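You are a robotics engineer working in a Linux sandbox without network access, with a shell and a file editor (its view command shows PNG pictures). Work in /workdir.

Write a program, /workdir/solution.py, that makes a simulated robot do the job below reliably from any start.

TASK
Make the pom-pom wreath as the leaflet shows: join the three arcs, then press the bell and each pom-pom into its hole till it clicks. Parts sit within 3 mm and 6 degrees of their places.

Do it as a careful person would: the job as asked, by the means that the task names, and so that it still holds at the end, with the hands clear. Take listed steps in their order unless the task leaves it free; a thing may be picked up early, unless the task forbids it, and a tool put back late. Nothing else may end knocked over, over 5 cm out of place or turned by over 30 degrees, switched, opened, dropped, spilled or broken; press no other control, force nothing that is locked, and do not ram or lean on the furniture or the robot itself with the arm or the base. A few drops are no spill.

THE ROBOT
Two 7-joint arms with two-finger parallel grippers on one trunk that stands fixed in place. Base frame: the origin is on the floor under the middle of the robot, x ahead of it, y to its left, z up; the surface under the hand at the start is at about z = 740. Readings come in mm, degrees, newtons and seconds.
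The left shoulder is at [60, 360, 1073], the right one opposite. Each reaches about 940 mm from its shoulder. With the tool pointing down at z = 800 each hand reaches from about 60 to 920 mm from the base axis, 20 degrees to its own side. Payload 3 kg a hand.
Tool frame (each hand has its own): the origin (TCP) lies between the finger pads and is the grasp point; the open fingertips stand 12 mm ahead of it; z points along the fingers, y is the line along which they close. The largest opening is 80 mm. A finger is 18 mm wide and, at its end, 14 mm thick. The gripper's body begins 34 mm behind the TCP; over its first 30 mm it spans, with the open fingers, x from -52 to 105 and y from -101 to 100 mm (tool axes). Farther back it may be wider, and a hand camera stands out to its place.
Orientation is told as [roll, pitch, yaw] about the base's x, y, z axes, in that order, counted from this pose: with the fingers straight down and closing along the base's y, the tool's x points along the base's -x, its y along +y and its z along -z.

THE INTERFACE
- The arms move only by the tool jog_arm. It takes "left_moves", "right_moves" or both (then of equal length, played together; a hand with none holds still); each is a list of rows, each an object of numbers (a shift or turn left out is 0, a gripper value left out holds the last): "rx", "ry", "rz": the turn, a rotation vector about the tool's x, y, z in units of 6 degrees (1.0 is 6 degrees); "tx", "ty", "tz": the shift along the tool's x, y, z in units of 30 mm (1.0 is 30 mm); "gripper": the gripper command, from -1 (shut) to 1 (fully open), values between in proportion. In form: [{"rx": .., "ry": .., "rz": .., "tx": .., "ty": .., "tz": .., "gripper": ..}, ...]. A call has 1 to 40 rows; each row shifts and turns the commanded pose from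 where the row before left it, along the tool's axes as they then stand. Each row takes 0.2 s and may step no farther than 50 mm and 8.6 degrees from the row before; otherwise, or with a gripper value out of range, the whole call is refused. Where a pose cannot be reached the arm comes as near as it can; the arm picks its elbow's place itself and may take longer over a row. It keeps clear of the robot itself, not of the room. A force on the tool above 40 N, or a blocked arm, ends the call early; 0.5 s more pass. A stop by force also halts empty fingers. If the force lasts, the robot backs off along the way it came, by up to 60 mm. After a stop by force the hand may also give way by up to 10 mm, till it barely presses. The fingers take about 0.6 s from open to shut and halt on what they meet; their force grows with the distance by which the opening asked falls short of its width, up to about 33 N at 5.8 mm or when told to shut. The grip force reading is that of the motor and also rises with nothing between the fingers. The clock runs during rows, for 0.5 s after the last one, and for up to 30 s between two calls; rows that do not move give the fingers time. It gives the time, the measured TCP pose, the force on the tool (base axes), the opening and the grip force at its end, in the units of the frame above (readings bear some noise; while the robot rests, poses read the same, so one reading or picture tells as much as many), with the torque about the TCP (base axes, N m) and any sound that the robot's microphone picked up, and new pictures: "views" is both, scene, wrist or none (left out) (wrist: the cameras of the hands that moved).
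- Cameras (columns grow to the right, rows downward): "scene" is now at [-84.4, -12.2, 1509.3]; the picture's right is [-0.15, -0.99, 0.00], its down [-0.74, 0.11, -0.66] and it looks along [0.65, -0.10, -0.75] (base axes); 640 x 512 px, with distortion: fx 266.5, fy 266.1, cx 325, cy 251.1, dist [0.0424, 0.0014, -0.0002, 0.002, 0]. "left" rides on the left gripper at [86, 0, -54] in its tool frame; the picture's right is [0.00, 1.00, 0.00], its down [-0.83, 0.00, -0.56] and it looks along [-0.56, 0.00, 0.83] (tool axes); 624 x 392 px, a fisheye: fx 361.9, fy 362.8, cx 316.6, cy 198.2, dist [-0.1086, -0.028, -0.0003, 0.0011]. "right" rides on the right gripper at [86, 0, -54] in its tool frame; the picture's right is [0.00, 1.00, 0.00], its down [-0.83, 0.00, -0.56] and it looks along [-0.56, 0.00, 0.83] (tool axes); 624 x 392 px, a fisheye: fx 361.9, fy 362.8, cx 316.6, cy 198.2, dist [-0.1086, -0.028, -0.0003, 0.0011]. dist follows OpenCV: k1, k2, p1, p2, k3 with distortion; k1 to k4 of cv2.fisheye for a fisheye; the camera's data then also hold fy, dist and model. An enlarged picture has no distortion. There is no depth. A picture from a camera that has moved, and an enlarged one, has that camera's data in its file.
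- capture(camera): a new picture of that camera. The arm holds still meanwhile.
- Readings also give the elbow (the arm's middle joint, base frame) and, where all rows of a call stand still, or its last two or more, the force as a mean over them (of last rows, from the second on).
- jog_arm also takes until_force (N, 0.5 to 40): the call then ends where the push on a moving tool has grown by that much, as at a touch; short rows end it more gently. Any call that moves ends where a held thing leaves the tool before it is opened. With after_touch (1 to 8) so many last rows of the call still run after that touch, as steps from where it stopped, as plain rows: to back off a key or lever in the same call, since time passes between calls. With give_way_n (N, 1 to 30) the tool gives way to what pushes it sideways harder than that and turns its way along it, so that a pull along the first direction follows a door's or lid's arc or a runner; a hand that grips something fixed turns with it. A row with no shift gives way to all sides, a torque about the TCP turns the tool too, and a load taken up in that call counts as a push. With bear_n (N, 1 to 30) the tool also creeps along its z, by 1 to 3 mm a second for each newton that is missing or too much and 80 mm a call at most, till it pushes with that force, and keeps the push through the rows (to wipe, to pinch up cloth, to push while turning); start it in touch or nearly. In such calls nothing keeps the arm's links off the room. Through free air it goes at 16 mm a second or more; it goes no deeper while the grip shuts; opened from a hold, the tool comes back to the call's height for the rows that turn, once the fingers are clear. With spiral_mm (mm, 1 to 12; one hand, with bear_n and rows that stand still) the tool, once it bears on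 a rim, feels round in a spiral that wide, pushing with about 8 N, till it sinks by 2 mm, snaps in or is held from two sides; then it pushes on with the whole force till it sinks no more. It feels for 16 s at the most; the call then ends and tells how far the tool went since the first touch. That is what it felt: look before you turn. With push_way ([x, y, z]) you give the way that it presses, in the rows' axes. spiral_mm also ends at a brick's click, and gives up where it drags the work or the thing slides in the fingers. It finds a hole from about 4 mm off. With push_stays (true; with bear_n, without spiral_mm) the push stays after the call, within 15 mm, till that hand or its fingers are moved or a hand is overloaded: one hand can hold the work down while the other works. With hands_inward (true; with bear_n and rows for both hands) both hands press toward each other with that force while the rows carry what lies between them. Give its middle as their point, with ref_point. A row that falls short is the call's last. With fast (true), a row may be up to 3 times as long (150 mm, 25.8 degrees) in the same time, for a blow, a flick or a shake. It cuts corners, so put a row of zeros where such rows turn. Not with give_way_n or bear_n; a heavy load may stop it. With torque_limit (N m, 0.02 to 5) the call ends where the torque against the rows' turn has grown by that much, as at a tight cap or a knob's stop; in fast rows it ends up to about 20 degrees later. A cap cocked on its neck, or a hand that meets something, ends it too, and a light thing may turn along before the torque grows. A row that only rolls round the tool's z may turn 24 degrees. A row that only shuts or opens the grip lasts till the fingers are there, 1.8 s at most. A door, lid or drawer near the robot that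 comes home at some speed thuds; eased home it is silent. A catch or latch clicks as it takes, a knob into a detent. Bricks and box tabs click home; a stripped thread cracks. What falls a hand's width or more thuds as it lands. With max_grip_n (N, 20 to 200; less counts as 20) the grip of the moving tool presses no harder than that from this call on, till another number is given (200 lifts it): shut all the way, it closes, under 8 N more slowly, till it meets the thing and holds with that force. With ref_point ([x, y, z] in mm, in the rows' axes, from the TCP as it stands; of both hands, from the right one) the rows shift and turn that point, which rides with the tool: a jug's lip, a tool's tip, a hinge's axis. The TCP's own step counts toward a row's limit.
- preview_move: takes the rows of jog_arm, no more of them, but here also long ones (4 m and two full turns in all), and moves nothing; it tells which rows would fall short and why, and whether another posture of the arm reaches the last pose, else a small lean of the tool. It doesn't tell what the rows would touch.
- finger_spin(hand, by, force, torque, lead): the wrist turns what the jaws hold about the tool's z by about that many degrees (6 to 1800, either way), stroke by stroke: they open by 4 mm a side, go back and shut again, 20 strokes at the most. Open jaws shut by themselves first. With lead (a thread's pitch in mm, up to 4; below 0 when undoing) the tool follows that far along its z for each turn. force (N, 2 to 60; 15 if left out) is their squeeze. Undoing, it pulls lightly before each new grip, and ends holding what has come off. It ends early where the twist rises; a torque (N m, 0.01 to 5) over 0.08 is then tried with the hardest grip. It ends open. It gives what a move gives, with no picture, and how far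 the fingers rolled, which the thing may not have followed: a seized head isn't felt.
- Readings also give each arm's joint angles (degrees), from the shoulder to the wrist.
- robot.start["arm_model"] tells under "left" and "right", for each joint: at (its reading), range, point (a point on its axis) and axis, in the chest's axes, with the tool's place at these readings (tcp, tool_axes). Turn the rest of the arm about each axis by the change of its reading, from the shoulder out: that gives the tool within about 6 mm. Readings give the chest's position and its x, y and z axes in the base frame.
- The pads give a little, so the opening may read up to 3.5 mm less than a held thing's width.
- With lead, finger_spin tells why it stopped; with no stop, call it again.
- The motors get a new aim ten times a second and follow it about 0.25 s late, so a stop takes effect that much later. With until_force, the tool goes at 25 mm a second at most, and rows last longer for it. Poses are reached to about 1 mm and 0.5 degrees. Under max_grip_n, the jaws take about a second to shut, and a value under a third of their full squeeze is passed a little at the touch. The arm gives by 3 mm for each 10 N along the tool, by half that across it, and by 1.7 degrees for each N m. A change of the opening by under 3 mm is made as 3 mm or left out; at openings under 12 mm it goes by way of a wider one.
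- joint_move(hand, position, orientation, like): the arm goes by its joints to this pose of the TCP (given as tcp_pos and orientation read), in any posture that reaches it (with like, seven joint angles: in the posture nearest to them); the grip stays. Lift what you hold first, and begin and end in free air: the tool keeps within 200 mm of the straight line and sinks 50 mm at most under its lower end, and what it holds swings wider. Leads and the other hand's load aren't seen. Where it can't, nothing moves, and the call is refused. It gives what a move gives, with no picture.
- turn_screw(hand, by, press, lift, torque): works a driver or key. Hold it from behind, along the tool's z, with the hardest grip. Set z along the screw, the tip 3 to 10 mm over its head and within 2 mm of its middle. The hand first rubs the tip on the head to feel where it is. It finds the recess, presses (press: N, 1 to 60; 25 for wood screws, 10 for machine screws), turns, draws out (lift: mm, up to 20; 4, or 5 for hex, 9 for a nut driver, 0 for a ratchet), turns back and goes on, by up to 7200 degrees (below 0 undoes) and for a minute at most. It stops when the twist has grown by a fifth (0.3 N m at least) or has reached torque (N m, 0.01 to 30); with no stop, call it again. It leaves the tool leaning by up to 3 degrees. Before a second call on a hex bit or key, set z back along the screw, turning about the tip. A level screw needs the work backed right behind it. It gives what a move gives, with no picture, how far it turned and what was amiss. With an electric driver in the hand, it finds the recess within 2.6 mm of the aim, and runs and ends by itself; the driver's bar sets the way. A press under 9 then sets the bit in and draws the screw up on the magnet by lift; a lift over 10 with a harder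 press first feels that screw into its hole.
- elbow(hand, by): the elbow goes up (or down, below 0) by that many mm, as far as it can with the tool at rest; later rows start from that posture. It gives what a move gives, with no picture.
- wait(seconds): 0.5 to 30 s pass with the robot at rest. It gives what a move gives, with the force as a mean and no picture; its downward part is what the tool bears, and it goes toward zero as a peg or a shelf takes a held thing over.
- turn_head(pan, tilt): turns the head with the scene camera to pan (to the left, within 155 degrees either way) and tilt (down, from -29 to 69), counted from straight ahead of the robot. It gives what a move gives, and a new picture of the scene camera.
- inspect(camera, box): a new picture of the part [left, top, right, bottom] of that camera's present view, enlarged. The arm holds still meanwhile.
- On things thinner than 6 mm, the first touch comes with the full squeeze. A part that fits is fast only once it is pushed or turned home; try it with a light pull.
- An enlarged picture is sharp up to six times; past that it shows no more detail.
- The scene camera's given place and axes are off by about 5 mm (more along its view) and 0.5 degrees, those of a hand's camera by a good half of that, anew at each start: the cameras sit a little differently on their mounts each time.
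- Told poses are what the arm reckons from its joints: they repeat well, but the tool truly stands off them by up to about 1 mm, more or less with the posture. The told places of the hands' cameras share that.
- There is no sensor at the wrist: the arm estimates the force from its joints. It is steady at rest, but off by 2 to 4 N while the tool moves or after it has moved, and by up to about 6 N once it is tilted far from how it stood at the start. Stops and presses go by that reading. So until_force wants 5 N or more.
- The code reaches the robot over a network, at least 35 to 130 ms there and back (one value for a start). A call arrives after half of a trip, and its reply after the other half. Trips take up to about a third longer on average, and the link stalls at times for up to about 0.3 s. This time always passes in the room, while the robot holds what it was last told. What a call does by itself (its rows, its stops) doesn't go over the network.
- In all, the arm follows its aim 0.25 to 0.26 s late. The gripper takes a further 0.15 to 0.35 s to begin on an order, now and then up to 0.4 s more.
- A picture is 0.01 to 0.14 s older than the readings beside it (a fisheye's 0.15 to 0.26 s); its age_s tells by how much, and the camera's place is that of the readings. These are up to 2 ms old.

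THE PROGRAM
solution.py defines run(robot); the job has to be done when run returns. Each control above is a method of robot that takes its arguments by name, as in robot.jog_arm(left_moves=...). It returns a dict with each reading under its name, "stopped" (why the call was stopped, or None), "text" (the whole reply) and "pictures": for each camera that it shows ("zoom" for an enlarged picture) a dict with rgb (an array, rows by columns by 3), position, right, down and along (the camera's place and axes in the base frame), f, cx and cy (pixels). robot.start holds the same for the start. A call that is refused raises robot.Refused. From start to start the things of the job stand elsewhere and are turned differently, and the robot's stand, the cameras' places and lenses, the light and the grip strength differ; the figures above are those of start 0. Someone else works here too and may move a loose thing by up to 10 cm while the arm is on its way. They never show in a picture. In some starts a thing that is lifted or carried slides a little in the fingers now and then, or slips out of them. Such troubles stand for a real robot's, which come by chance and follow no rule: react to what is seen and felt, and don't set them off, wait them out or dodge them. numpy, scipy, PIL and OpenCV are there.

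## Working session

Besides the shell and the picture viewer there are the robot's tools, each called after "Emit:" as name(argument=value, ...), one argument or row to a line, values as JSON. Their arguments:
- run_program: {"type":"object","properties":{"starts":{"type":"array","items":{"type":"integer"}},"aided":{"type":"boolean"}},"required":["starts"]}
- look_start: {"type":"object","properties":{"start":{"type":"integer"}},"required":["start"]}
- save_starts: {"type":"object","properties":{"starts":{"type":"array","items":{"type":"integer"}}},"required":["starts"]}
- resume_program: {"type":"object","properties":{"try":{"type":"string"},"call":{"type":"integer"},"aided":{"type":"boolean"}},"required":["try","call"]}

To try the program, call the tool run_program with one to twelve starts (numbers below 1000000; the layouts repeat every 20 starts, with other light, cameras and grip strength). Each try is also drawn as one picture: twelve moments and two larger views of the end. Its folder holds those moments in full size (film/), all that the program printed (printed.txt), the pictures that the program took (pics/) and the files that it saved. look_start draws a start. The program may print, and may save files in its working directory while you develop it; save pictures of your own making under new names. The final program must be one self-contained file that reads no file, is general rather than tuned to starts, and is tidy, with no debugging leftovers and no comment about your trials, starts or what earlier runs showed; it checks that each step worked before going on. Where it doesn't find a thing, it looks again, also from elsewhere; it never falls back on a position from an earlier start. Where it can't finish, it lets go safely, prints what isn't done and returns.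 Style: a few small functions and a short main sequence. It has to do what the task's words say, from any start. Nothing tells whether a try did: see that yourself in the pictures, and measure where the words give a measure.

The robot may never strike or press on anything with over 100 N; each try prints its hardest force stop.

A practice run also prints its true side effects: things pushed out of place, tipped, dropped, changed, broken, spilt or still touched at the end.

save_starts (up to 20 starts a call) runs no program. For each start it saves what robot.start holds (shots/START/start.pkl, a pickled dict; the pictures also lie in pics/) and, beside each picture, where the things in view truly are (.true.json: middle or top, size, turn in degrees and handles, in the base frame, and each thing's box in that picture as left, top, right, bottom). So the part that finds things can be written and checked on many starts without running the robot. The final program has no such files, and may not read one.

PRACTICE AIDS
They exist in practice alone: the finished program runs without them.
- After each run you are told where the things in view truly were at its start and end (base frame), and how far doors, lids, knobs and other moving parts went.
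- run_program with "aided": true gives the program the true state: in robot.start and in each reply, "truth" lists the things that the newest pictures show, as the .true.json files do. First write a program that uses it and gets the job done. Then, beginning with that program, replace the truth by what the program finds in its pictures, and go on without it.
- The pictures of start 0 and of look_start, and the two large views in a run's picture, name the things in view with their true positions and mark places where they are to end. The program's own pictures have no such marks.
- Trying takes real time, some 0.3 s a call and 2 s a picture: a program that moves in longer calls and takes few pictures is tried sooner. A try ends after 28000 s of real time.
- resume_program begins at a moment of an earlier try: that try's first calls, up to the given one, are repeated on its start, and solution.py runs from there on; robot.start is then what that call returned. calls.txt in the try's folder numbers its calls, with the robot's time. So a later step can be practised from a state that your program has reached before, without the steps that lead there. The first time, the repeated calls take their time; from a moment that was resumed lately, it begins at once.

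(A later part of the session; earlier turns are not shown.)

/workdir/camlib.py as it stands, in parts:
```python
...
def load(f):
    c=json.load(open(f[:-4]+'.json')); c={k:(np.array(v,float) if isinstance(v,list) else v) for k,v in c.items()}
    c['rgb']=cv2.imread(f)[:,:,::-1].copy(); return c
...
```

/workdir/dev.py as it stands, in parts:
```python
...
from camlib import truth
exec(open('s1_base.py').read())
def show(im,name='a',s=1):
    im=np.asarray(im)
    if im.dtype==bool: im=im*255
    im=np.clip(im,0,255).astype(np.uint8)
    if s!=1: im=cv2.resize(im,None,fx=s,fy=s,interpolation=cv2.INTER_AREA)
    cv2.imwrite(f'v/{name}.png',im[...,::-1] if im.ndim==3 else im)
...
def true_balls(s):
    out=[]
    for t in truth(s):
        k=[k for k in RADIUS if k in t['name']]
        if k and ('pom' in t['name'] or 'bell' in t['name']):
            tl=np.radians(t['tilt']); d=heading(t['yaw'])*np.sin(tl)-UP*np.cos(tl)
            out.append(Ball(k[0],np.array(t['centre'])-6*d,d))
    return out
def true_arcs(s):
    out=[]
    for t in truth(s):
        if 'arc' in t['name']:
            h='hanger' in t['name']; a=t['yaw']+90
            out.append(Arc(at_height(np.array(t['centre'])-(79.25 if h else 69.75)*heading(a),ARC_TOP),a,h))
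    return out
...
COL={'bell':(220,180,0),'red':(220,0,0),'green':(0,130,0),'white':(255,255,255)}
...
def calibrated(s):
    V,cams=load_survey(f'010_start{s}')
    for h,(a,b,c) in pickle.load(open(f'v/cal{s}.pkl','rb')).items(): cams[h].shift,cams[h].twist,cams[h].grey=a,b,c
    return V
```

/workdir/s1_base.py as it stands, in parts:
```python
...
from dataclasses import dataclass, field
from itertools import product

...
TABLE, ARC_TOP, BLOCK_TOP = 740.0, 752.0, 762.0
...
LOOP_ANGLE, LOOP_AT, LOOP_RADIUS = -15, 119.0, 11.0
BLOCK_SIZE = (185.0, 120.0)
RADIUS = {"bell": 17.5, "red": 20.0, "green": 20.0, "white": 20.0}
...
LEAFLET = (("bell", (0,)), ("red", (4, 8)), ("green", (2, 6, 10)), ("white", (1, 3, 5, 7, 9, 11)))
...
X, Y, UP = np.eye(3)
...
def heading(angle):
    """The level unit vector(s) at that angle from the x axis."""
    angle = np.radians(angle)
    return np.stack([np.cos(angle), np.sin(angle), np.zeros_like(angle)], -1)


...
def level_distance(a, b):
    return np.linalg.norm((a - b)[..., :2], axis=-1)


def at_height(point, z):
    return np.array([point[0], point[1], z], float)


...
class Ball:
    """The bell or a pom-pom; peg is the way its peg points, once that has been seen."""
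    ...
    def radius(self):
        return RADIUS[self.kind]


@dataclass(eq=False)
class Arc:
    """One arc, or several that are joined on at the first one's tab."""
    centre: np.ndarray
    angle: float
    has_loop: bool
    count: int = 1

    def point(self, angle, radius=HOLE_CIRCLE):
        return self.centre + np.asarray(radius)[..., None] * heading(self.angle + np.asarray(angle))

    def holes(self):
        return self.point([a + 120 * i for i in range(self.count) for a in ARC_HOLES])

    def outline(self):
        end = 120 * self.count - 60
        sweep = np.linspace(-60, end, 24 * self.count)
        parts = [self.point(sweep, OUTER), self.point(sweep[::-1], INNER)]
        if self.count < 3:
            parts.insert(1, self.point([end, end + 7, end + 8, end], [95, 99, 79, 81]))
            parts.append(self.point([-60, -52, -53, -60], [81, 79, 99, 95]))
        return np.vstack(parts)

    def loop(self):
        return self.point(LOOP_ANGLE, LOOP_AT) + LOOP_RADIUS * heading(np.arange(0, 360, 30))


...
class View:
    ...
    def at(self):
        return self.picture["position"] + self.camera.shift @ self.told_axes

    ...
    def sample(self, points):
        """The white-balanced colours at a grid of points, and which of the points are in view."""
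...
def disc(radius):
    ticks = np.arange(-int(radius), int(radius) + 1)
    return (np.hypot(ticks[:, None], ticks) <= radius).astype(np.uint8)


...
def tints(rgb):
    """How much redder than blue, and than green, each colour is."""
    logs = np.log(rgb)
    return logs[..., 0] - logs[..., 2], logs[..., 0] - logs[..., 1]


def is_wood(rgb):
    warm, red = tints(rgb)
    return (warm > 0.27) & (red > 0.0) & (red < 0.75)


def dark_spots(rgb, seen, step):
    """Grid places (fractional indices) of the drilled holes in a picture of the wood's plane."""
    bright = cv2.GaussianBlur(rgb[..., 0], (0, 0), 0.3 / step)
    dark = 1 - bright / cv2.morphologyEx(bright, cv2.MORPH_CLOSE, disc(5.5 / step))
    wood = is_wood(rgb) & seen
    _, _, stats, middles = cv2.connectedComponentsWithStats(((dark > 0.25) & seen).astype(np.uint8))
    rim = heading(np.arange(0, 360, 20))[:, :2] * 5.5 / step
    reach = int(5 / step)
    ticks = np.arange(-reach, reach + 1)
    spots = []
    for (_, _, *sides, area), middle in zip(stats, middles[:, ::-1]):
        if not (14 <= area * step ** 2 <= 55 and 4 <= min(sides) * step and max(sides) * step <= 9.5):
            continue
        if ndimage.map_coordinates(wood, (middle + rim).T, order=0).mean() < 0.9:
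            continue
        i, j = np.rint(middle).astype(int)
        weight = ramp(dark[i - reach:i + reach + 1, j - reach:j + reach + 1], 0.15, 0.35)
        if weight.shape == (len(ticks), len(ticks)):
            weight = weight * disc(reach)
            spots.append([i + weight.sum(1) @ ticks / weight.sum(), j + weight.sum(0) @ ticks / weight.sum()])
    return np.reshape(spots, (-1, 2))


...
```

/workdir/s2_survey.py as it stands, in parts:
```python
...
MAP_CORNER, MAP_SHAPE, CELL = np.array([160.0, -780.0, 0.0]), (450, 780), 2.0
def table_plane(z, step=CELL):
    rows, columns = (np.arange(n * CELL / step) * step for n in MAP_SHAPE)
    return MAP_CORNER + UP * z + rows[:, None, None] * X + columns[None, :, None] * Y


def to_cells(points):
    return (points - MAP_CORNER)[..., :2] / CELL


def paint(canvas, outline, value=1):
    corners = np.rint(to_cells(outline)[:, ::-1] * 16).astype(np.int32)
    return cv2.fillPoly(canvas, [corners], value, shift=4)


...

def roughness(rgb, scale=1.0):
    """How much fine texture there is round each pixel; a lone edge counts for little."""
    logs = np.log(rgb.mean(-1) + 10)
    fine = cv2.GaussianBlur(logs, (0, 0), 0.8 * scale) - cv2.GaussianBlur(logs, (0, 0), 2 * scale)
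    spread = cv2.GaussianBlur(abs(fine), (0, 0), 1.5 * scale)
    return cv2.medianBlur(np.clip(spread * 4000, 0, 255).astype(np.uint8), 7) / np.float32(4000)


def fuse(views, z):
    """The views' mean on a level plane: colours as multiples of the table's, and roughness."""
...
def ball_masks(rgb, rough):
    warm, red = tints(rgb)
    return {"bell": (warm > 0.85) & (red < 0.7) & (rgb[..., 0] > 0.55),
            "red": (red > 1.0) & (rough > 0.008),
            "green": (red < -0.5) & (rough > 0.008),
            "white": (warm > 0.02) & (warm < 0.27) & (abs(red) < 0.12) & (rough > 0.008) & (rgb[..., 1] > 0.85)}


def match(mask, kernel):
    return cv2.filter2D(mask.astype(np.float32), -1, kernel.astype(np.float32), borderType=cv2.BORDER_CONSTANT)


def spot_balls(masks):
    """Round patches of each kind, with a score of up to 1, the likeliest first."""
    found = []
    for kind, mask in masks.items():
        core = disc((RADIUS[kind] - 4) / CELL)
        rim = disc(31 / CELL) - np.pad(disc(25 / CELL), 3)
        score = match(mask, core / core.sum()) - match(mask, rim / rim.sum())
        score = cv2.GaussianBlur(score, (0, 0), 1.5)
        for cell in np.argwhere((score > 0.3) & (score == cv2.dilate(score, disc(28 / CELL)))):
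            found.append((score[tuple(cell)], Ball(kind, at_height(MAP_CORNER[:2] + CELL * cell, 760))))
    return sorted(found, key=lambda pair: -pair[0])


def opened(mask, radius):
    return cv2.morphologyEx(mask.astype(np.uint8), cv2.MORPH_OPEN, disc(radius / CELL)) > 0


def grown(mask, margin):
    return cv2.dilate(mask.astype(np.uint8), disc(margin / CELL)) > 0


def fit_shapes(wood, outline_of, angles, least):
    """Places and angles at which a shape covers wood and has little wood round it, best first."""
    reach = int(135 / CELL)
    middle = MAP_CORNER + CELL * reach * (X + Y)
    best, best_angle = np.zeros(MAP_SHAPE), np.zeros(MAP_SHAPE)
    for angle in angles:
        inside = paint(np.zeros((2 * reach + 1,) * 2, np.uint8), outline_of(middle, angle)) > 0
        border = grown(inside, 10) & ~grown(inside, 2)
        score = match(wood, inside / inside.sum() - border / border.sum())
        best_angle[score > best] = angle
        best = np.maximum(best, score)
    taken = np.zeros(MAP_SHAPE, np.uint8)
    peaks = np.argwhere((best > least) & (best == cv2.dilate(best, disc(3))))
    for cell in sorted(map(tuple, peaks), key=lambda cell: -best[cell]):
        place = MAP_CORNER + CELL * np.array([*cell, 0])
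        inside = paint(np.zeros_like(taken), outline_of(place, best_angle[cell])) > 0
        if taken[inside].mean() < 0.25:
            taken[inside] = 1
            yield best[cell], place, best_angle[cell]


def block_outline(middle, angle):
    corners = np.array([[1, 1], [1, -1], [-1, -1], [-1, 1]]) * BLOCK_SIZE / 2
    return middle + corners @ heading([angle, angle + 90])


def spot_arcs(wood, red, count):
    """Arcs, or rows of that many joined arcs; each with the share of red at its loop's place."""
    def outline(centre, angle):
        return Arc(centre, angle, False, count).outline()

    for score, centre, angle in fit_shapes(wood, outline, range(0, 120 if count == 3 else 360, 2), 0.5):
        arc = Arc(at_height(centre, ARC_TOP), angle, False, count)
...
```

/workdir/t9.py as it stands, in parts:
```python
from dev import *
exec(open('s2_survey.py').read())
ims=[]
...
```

View /workdir/v/a.png

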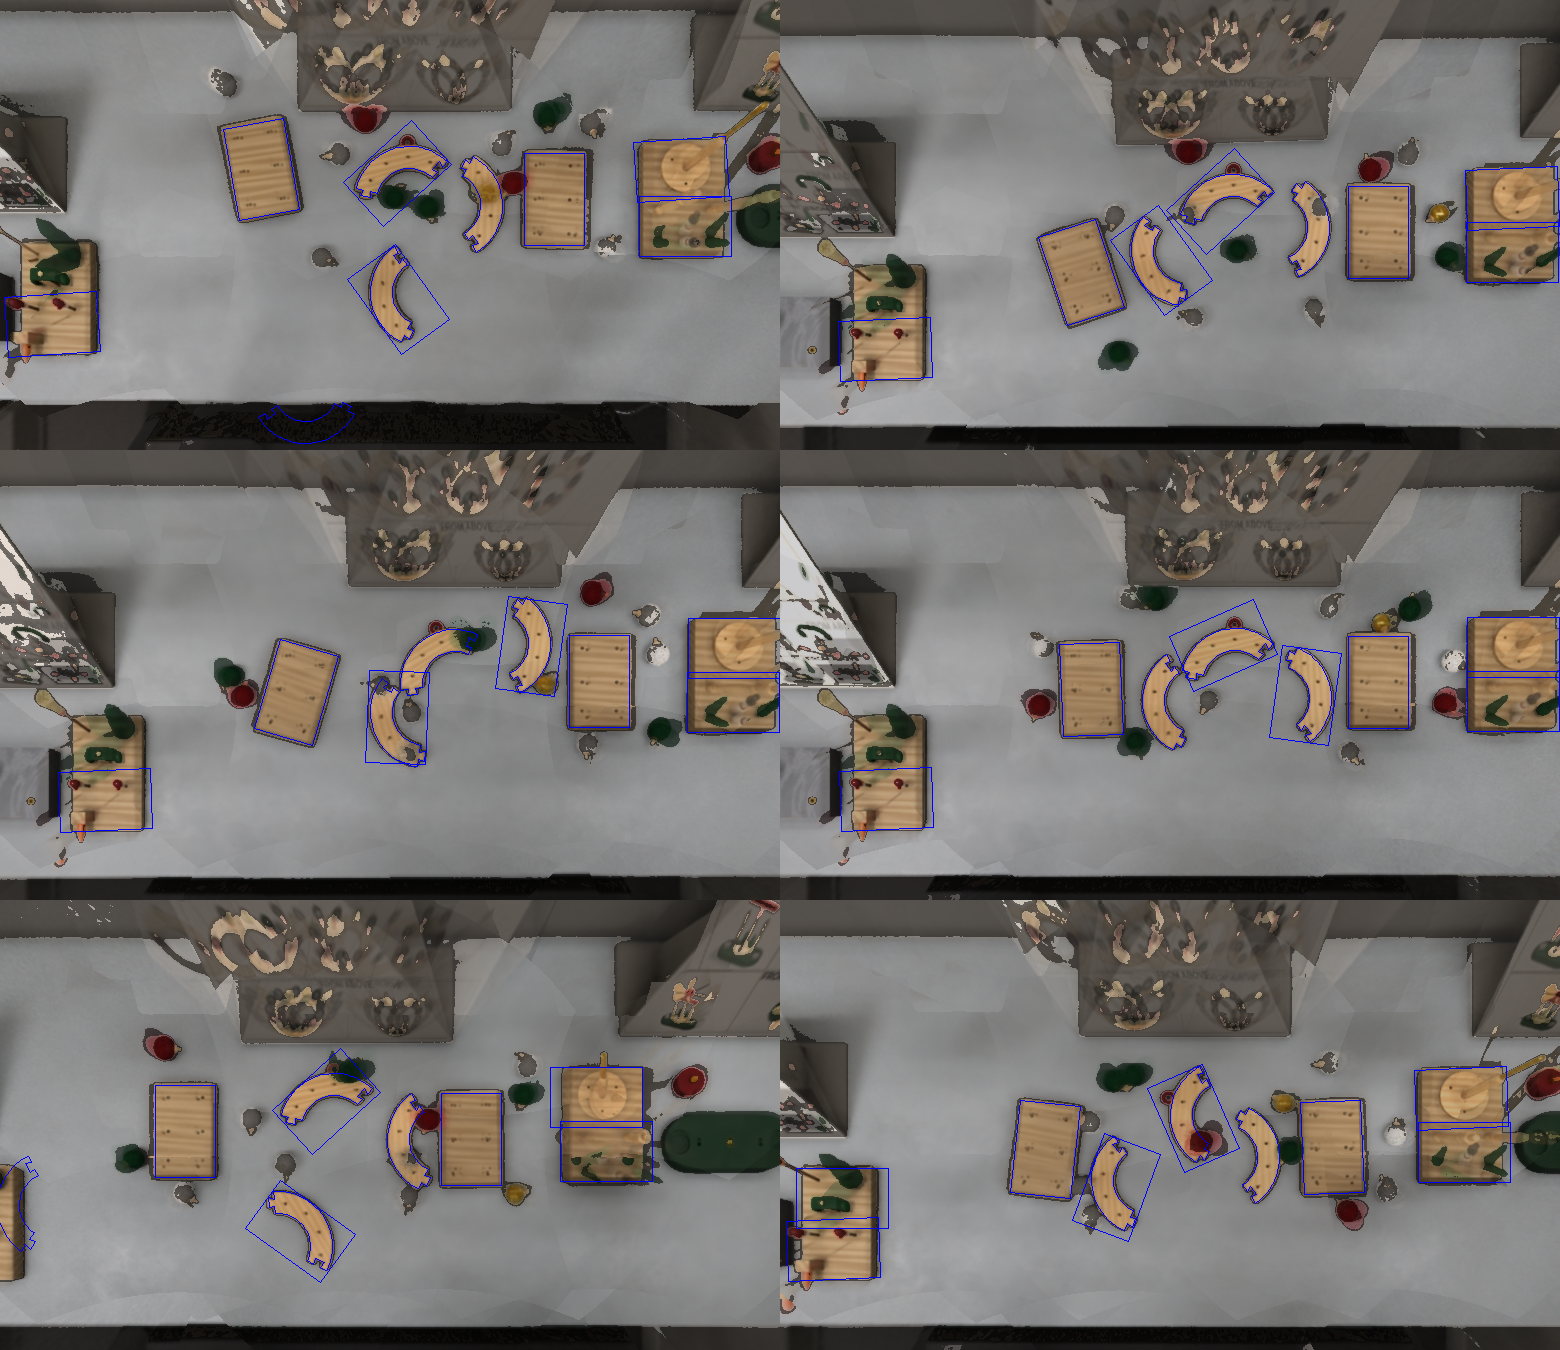

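```bash
cd /workdir && python3 - <<'E'
s=open('s2_survey.py').read()
s=s[:s.index('def opened(mask')]
s=s.replace('''            "white": (warm > 0.02) & (warm < 0.27) & (abs(red) < 0.12) & (rough > 0.008) & (rgb[..., 1] > 0.85)}''',
'''            "white": pale & (((warm > 0.02) & (rough > 0.008)) | (rgb[..., 1] > 1.3))}''').replace('''    return {"bell": (warm''','''    pale = (warm < 0.27) & (abs(red) < 0.12) & (rgb[..., 1] > 0.85)
    return {"bell": (warm''')
s=s.replace('''        for cell in np.argwhere((score > 0.3) & (score == cv2.dilate(score, disc(28 / CELL)))):
            found.append((score[tuple(cell)], Ball(kind, at_height(MAP_CORNER[:2] + CELL * cell, 760))))
    return sorted(found, key=lambda pair: -pair[0])''','''        least = 0.5 if kind == "white" else 0.72
        for cell in np.argwhere((score > least) & (score == cv2.dilate(score, disc(28 / CELL)))):
            found.append((score[tuple(cell)], Ball(kind, at_height(MAP_CORNER[:2] + CELL * cell, 760))))
    return [ball for _, ball in sorted(found, key=lambda pair: -pair[0])]''').replace("Round patches of each kind, with a score of up to 1, the likeliest first.","The round patches of each kind, the likeliest first.")
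s+='''def opened(mask, radius):
    return cv2.morphologyEx(mask.astype(np.uint8), cv2.MORPH_OPEN, disc(radius / CELL)) > 0


def grown(mask, margin):
    return cv2.dilate(mask.astype(np.uint8), disc(margin / CELL)) > 0


def footprint(outlines, shape=MAP_SHAPE):
    canvas = np.zeros(shape, np.uint8)
    for outline in outlines:
        paint(canvas, outline)
    return canvas > 0


def fit_shapes(wood, hidden, outline_of, angles, least):
    """Places and angles at which a shape covers wood and has little wood round it, best first."""
    reach = int(135 / CELL)
    middle = MAP_CORNER + CELL * reach * (X + Y)
    best, best_angle = np.zeros(MAP_SHAPE), np.zeros(MAP_SHAPE)
    for angle in angles:
        inside = footprint([outline_of(middle, angle)], (2 * reach + 1,) * 2)
        border = grown(inside, 10) & ~grown(inside, 2)
        score = match(np.where(hidden, 0.8, wood), inside / inside.sum())
        score -= match(wood & ~hidden, border / border.sum())
        best_angle[score > best] = angle
        best = np.maximum(best, score)
    taken = np.zeros(MAP_SHAPE, bool)
    peaks = np.argwhere((best > least) & (best == cv2.dilate(best, disc(3))))
    for cell in sorted(map(tuple, peaks), key=lambda cell: -best[cell]):
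        place = at_height(MAP_CORNER[:2] + CELL * np.array(cell), ARC_TOP)
        inside = footprint([outline_of(place, best_angle[cell])])
        if taken[inside].mean() < 0.25:
            taken |= inside
            yield place, best_angle[cell]


def block_outline(middle, angle):
    corners = np.array([[1, 1], [1, -1], [-1, -1], [-1, 1]]) * BLOCK_SIZE / 2
    return middle + corners @ heading([angle, angle + 90])


def spot_arcs(wood, red, hidden, count):
    """Arcs, or runs of that many joined arcs, best first; a closed ring is turned by its loop."""
    def redness(arc):
        return ndimage.map_coordinates(red & ~hidden, to_cells(arc.loop(8)).T, order=0).mean()

    angles = range(0, 360, 2)
    fits = fit_shapes(wood, hidden, lambda centre, angle: Arc(centre, angle, count).outline(),
                      angles if count < 3 else [0], 0.62)
    for centre, angle in fits:
        arc = max((Arc(centre, a, count) for a in ([angle] if count < 3 else angles)), key=redness)
        arc.has_loop = redness(arc) > 0.2
        yield arc


def foreign_heights(foreign, paper):
    """A guess at what else stands on the table: it rises steeply inward, a leaflet from its foot."""
    depth = CELL * cv2.distanceTransform(foreign.astype(np.uint8), cv2.DIST_L2, 5)
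    rows = np.arange(MAP_SHAPE[0])[:, None]
    behind_foot = CELL * (rows - np.maximum.accumulate(np.where(paper, 0, rows)))
    return TABLE + np.minimum(2 * np.maximum(depth, behind_foot) + 10 * foreign, 275)


@dataclass
class Scene:
    """What is known of the table. The ring is the hanger arc with what is joined to it so far."""
    fixed: np.ndarray = None
    blocks: list = field(default_factory=list)
    arcs: list = field(default_factory=list)
    balls: list = field(default_factory=list)
    ring: Arc = None
    filled: dict = field(default_factory=dict)

    def all_arcs(self):
        return self.arcs + [self.ring] * (self.ring is not None)

    def seated(self):
        return [Ball(kind, self.ring.hole(k) + UP * (RADIUS[kind] + 1), -UP) for k, kind in self.filled.items()]

    def still_loose(self, kind):
        return len(dict(LEAFLET)[kind]) - list(self.filled.values()).count(kind)

    def wood_heights(self, without=()):
        heights = np.full(MAP_SHAPE, TABLE)
        for arc in self.all_arcs():
            if arc not in without:
                heights[footprint([arc.outline()] + [arc.loop()] * arc.has_loop)] = ARC_TOP
        heights[footprint(self.blocks)] = BLOCK_TOP
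        return heights

    def heights(self, without=()):
        heights = np.maximum(self.fixed, self.wood_heights(without))
        for ball in self.balls + self.seated():
            if ball not in without:
                for centre, radius in ball.spheres():
                    raise_dome(heights, centre, radius)
        return heights


def raise_dome(heights, centre, radius):
    cells = np.argwhere(disc(radius / CELL + 1)) - int(radius / CELL + 1) + np.rint(to_cells(centre)).astype(int)
    cells = np.clip(cells, 0, np.array(MAP_SHAPE) - 1)
    rise = radius ** 2 - (CELL * np.linalg.norm(cells - to_cells(centre), axis=1)) ** 2
    np.maximum.at(heights, tuple(cells[rise > 0].T), centre[2] + np.sqrt(rise[rise > 0]))


def height_at(heights, points):
    cells = np.clip(np.rint(to_cells(points)).astype(int), 0, np.array(MAP_SHAPE) - 1)
    return heights[cells[..., 0], cells[..., 1]]


def map_table(views, scene):
    """Fill the scene anew from a survey; only the record of what has been assembled is kept."""
    high, rough, _ = fuse(views, BLOCK_TOP)
    low, _, seen = fuse(views, (TABLE + ARC_TOP) / 2)
    warm, red = tints(low)
    busy = (abs(warm) > 0.09) | (abs(red) > 0.07) | (low[..., 1] < 0.55) | ~seen
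    wood = cv2.morphologyEx(is_wood(low).astype(np.uint8), cv2.MORPH_CLOSE, disc(2)) > 0
    balls = spot_balls(ball_masks(high, rough))
    big = opened(busy & ~wood, 35) | opened(wood, 35)
    hidden = footprint(ball.outline(2) for ball in balls if not height_at(big, ball.at))

    blocks = fit_shapes(wood, hidden, block_outline, range(0, 180, 2), 0.74)
    scene.blocks = [block_outline(*fit) for fit in islice(blocks, 2)]
    wood &= ~footprint(scene.blocks)
    joined = scene.ring.count if scene.ring else 0
    if joined > 1:
        scene.ring = next(spot_arcs(wood, red > 0.8, hidden, joined), scene.ring)
        scene.ring.has_loop = True
        wood &= ~grown(footprint([scene.ring.outline()]), 2)
    else:
        scene.ring, joined = None, 0
    scene.arcs = list(islice(spot_arcs(wood, red > 0.8, hidden, 1), 3 - joined))

    under = scene.wood_heights()
    big = opened(busy & (under == TABLE), 35)
    balls = [ball for ball in balls if not height_at(big, ball.at)
             and all(level_distance(ball.at, other.at) > 22 for other in scene.seated())]
    scene.balls = [ball for kind in RADIUS
                   for ball in [ball for ball in balls if ball.kind == kind][:scene.still_loose(kind)]]
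    for ball in scene.balls:
        ball.at[2] = height_at(under, ball.at) + ball.radius

    known = (under > TABLE) | footprint(ball.outline(2) for ball in scene.balls + scene.seated())
    big = opened(busy & ~known, 25)
    paper = ndimage.binary_fill_holes(opened(big & (warm < 0.3) & (low[..., 1] > 0.6), 12))
    scene.fixed = foreign_heights(big | opened(busy & ~grown(known, 14), 8), paper)
'''
open('s2_survey.py','w').write(s)
s=open('s1_base.py').read()
s=s.replace("from itertools import product","from itertools import islice, product")
s=s.replace('''        return RADIUS[self.kind]
''','''        return RADIUS[self.kind]

    def outline(self, margin=0):
        return self.at + (self.radius + margin) * heading(np.arange(0, 360, 20))

    def spheres(self):
        """Middles and radii of spheres that cover the ball and its peg."""
        along = () if self.peg is None else (self.radius + 2, self.radius + 8)
        return [(self.at, self.radius)] + [(self.at + self.peg * a, 5.0) for a in along]
''')
s=s.replace('''    has_loop: bool
    count: int = 1
''','''    count: int = 1
    has_loop: bool = False
''')
s=s.replace('''    def outline(self):
        end =''','''    def hole(self, k):
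        return self.point(LOOP_ANGLE + 30 * k)

    def outline(self):
        end =''')
s=s.replace('''    def loop(self):
        return self.point(LOOP_ANGLE, LOOP_AT) + LOOP_RADIUS *''','''    def loop(self, radius=LOOP_RADIUS):
        return self.point(LOOP_ANGLE, LOOP_AT) + radius *''')
open('s1_base.py','w').write(s)
s=open('dev.py').read()
s=s.replace("ARC_TOP),a,h))","ARC_TOP),a,1,h))")
open('dev.py','w').write(s)
E
cat >> dev.py <<'E'
def draw_scene(sc):
    H=sc.heights(); im=np.dstack([np.clip(60+(H-TABLE)*3,0,255),np.clip(60+(H-TABLE)*1.5,0,255),np.clip(60+(H-TABLE)*.7,0,255)]).astype(np.uint8)
    c=lambda p:tuple(np.rint(to_cells(p)[::-1]).astype(int).tolist())
    for b in sc.balls:
        cv2.circle(im,c(b.at),6,COL[b.kind],-1)
        if b.peg is not None: cv2.line(im,c(b.at),c(b.at+32*b.peg),(0,255,255) if b.peg_is_sure else (0,0,255),1)
    for a in sc.all_arcs():
        if a.has_loop: cv2.fillPoly(im,[np.rint(to_cells(a.loop())[:,::-1]).astype(np.int32)],(255,0,255))
    return im[::-1,::-1]
E
cat > t10.py <<'E'
from dev import *
exec(open('s2_survey.py').read())
ims=[]
for s in range(20,30):
    sc=Scene(); t0=time.time(); map_table(calibrated(s),sc); pickle.dump(sc,open(f'v/scene{s}.pkl','wb'))
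    T=true_balls(s); miss=[t.kind for t in T if min([level_distance(b.at,t.at) for b in sc.balls if b.kind==t.kind]+[99])>16]
    print(s,round(time.time()-t0,1),len(sc.blocks),[a.has_loop for a in sc.arcs],len(sc.balls),miss)
    ims.append(draw_scene(sc))
show(np.vstack([np.hstack(ims[i:i+2]) for i in range(0,10,2)]),s=0.7)
E
python3 t10.py
```

```text
Traceback (most recent call last):
  File "/workdir/t10.py", line 5, in <module>
    sc=Scene(); t0=time.time(); map_table(calibrated(s),sc); pickle.dump(sc,open(f'v/scene{s}.pkl','wb'))
                                ~~~~~~~~~^^^^^^^^^^^^^^^^^^
  File "<string>", line 253, in map_table
  File "<string>", line 205, in wood_heights
TypeError: can't multiply sequence by non-int of type 'numpy.bool'
```

View /workdir/v/a.png

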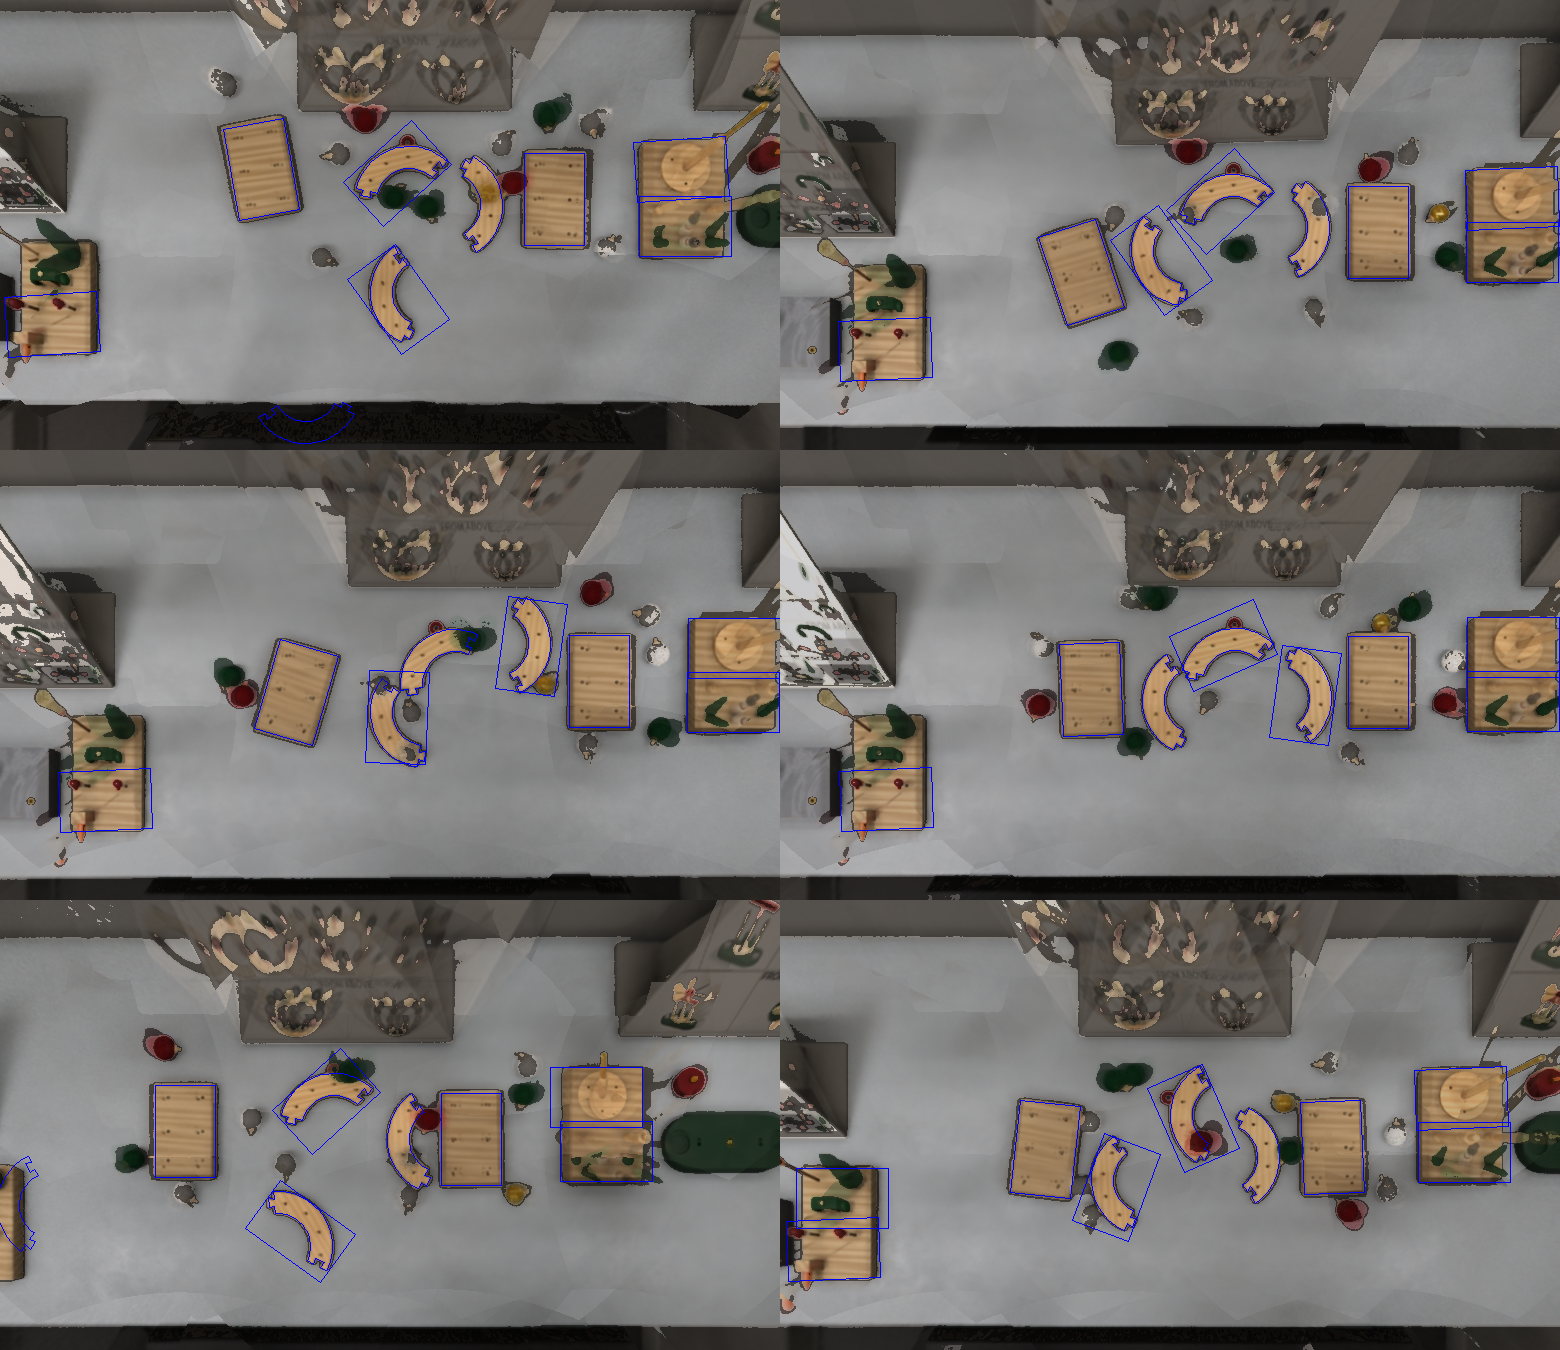

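```bash
cd /workdir && sed -i 's/arc.has_loop = redness(arc) > 0.2/arc.has_loop = bool(redness(arc) > 0.2)/' s2_survey.py && python3 t10.py
```

```text
20 11.6 1 [False, True, False] 11 ['red', 'white']Traceback (most recent call last):
  File "/workdir/t10.py", line 8, in <module>
    ims.append(draw_scene(sc))
               ~~~~~~~~~~^^^^
  File "/workdir/dev.py", line 63, in draw_scene
    cv2.circle(im,c(b.at),6,COL[b.kind],-1)
                  ~^^^^^^
  File "/workdir/dev.py", line 61, in <lambda>
    c=lambda p:tuple(np.rint(to_cells(p)[::-1]).astype(int).tolist())
                             ^^^^^^^^
NameError: name 'to_cells' is not defined
```

```bash
cd /workdir && python3 - <<'E'
s=open('dev.py').read()
s=s.replace("exec(open('s1_base.py').read())","for _f in sorted(glob.glob('s[1-7]_*.py')): exec(compile(open(_f).read(),_f,'exec'))")
open('dev.py','w').write(s)
E
sed -i "/exec(open('s2_survey.py').read())/d" t*.py && python3 t10.py
```

```text
20 12.0 1 [False, True, False] 11 ['red', 'white']
21 12.2 2 [False, False, True] 11 ['red']
22 11.9 2 [False, False, True] 12 []
23 11.6 2 [False, False, True] 12 []
24 11.6 2 [False, False, True] 12 []
25 11.6 2 [False, False, True] 12 []
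26 13.4 2 [False, True, False] 12 []
27 12.7 2 [False, False, True] 12 []
28 12.6 2 [False, False, False] 12 []
29 12.6 2 [False, False, True] 12 ['white']
```

View /workdir/v/a.png

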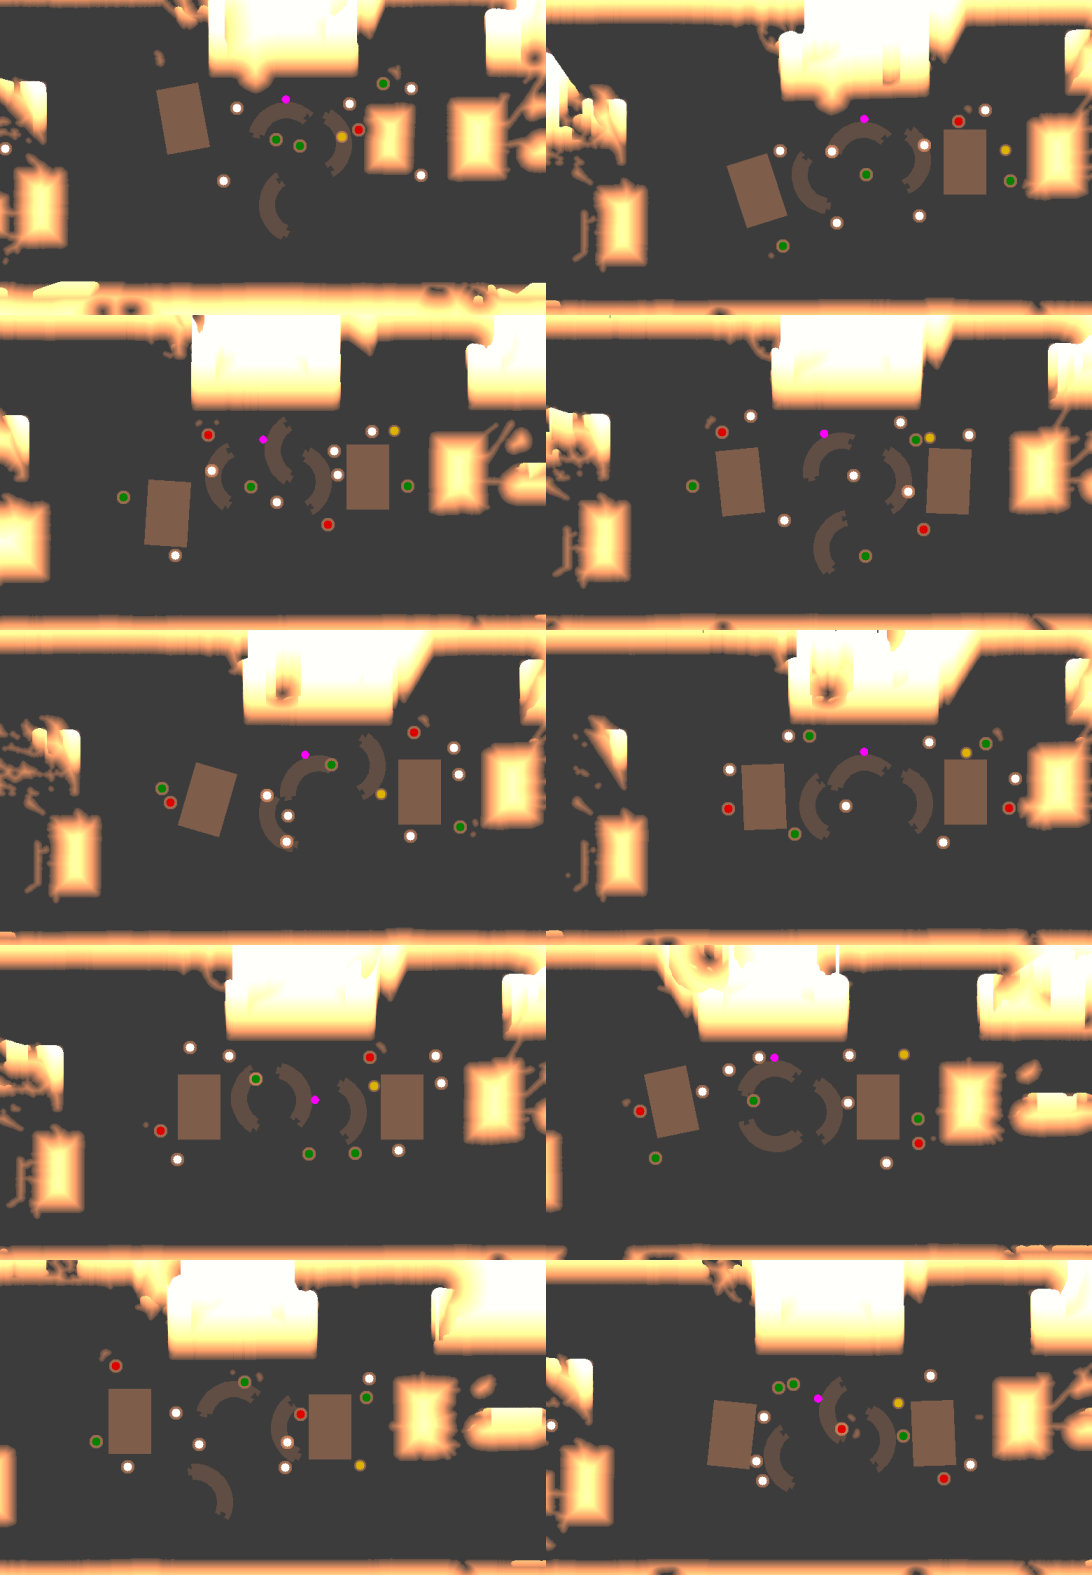

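```bash
cd /workdir && python3 - <<'E'
s=open('s2_survey.py').read()
a=s.index('def roughness'); b=s.index('def opened(mask')
s=s[:a]+'''def fuse(views, z, tint_limit):
    """The views' mean appearance on a level plane, against the table's; and where it was seen."""
    plane = table_plane(z, CELL / 2)
    total, weights = np.zeros((4,) + MAP_SHAPE), np.zeros(MAP_SHAPE)
    for view in views:
        rgb, seen = view.sample(plane)
        layers = appearance(rgb, seen)[:, ::2, ::2]
        layers[:2] = np.clip(layers[:2], -tint_limit, tint_limit)
        nearness = (view.at[2] - z) / np.linalg.norm(plane[::2, ::2] - view.at, axis=-1)
        weight = cv2.erode(seen[::2, ::2].astype(np.uint8), disc(4)) * nearness ** 4
        total += weight * layers
        weights += weight
    mean = total / (weights + 1e-9)
    mean[:3] -= np.median(mean[:3, (weights > 0.3) & (mean[3] < 0.006)], axis=1)[:, None, None]
    return mean, weights > 0.01


def match(mask, kernel):
    return cv2.filter2D(mask.astype(np.float32), -1, kernel.astype(np.float32), borderType=cv2.BORDER_CONSTANT)


def spot_balls(layers, doubt):
    """The round patches of each kind, the likeliest first."""
    found = []
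    for kind, mask in ball_masks(layers, CELL).items():
        core = disc((RADIUS[kind] - 4) / CELL)
        rim = disc(31 / CELL) - np.pad(disc(25 / CELL), 3)
        score = cv2.GaussianBlur(match(mask, core / core.sum()) - match(mask, rim / rim.sum()), (0, 0), 1.5)
        peaks = score == cv2.dilate(score, disc(28 / CELL))
        for cell in np.argwhere(peaks & (score - doubt > 0.5)):
            found.append(((score - doubt)[tuple(cell)], Ball(kind, at_height(MAP_CORNER[:2] + CELL * cell, 760))))
    return [ball for _, ball in sorted(found, key=lambda pair: -pair[0])]


'''+s[b:]
a=s.index('def map_table')
s=s[:a]+'''def map_table(views, scene):
    """Fill the scene anew from a survey; only the record of what has been assembled is kept."""
    high, _ = fuse(views, BLOCK_TOP, 3.0)
    low, seen = fuse(views, (TABLE + ARC_TOP) / 2, 0.5)
    warm, red, bright, _ = low
    busy = (abs(warm) > 0.09) | (abs(red) > 0.07) | (bright < -0.6) | ~seen
    wood = closed(is_wood(warm, red) & (red < 0.35), 4)
    bulky = depth_in(opened(busy & ~wood, 35))
    balls = spot_balls(high, 0.1 * (bulky > 0) + bulky / 100)
    balls = [ball for ball in balls if all(level_distance(ball.at, other.at) > 22 for other in scene.seated())]
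    scene.balls = [ball for kind in RADIUS
                   for ball in [ball for ball in balls if ball.kind == kind][:scene.still_loose(kind)]]
    hidden = footprint(ball.outline(2) for ball in scene.balls + scene.seated())

    blocks = fit_shapes(closed(is_wood(*high[:2]), 4), hidden, block_outline, range(0, 180, 2), 0.74)
    scene.blocks = [block_outline(*fit) for fit in islice(blocks, 2)]
    wood &= ~footprint(scene.blocks)
    joined = scene.ring.count if scene.ring and scene.ring.count > 1 else 0
    scene.ring = next(spot_arcs(wood, red > 0.35, hidden, joined), scene.ring) if joined else None
    if scene.ring:
        scene.ring.has_loop = True
        wood &= ~grown(footprint([scene.ring.outline()]), 2)
    scene.arcs = list(islice(spot_arcs(wood, red > 0.35, hidden, 1), 3 - joined))

    under = scene.wood_heights()
    for ball in scene.balls:
        ball.at[2] = height_at(under, ball.at) + ball.radius
    known = (under > TABLE) | hidden
    bulky = opened(busy & ~known, 25)
    paper = ndimage.binary_fill_holes(opened(closed(bulky & (warm < 0.3) & (bright > -0.5), 10), 14))
    scene.fixed = foreign_heights(bulky | opened(busy & ~grown(known, 14), 8), paper)
'''
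s=s.replace('''def grown(mask''','''def closed(mask, radius):
    return cv2.morphologyEx(mask.astype(np.uint8), cv2.MORPH_CLOSE, disc(radius / CELL)) > 0


def depth_in(mask):
    return CELL * cv2.distanceTransform(mask.astype(np.uint8), cv2.DIST_L2, 5)


def grown(mask''')
s=s.replace('''    depth = CELL * cv2.distanceTransform(foreign.astype(np.uint8), cv2.DIST_L2, 5)
''','').replace("np.maximum(depth, behind_foot)","np.maximum(depth_in(foreign), behind_foot)")
s=s.replace("border = grown(inside, 10) & ~grown(inside, 2)","border = grown(inside, 12) & ~grown(inside, 4)")
open('s2_survey.py','w').write(s)
s=open('s1_base.py').read()
s=s.replace('''def is_wood(rgb):
    warm, red = tints(rgb)
    return (warm > 0.27) & (red > 0.0) & (red < 0.75)
''','''def appearance(rgb, seen):
    """Four layers: the two tints, the log brightness, and fine texture (a lone edge has little)."""
    logs = np.log(rgb.mean(-1) + 10)
    fine = cv2.GaussianBlur(logs, (0, 0), 0.8) - cv2.GaussianBlur(logs, (0, 0), 2)
    spread = np.clip(cv2.GaussianBlur(abs(fine), (0, 0), 1.5) * 4000, 0, 255).astype(np.uint8)
    smooth = cv2.GaussianBlur(rgb, (0, 0), 0.8)
    bright = np.log(smooth[..., 1] / np.median(rgb[seen, 1]))
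    return np.array([*tints(smooth), bright, cv2.medianBlur(spread, 7) / 4000], np.float32)


def is_wood(warm, red):
    return (warm > 0.27) & (red > 0.0) & (red < 0.75)


def ball_masks(layers, step):
    """Where the appearance layers look like each kind of ball."""
    warm, red, bright, rough = layers
    levels = np.clip(128 + 100 * bright, 0, 255).astype(np.uint8)
    glare = levels > cv2.medianBlur(levels, 2 * int(50 / step) + 1) + 18.0
    pale = (warm < 0.27) & (abs(red) < 0.12) & (bright > -0.2)
    return {"bell": (warm > 0.85) & (red < 0.7) & (bright > -0.9),
            "red": (red > 1.0) & (rough > 0.008),
            "green": (red < -0.5) & (rough > 0.008),
            "white": pale & (((warm > 0.02) & (rough > 0.008)) | glare)}
''').replace("wood = is_wood(rgb) & seen","wood = is_wood(*tints(rgb)) & seen")
open('s1_base.py','w').write(s)
E
python3 t10.py
```

```text
20 10.6 2 [False, True, False] 12 ['white', 'white', 'white']
21 10.3 2 [False, True, False] 12 ['white']
22 10.3 2 [False, True, False] 12 ['white']
23 10.5 2 [False, True, False] 12 ['white']
24 10.3 2 [False, True, False] 12 ['white']
25 10.1 2 [False, False, True] 12 ['white']
26 10.4 2 [False, True, False] 12 []
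27 10.6 2 [False, False, True] 12 ['white']
28 11.3 2 [False, False, False] 12 ['white']
29 11.1 2 [False, False, True] 12 ['white']
```

```bash
cd /workdir && cat > t9.py <<'E'
from dev import *
ims=[]
for s in range(20,30):
    if len(sys.argv)>1:
        V=calibrated(s); F=fuse(V,762,3.),fuse(V,746,.5); pickle.dump(F,open(f'v/fuse{s}.pkl','wb'))
    (high,_),(low,seen)=pickle.load(open(f'v/fuse{s}.pkl','rb'))
    m=ball_masks(high,2)['white']; im=np.dstack([m*255,np.clip(128+200*high[2],0,255),np.clip(high[3]*8000,0,255)]).astype(np.uint8)
    ims.append(im[::-1,::-1])
show(np.vstack([np.hstack([ims[i],ims[j]]) for i,j in ((0,2),(5,9))]))
E
python3 t9.py 1
```

```text
(no output)
```

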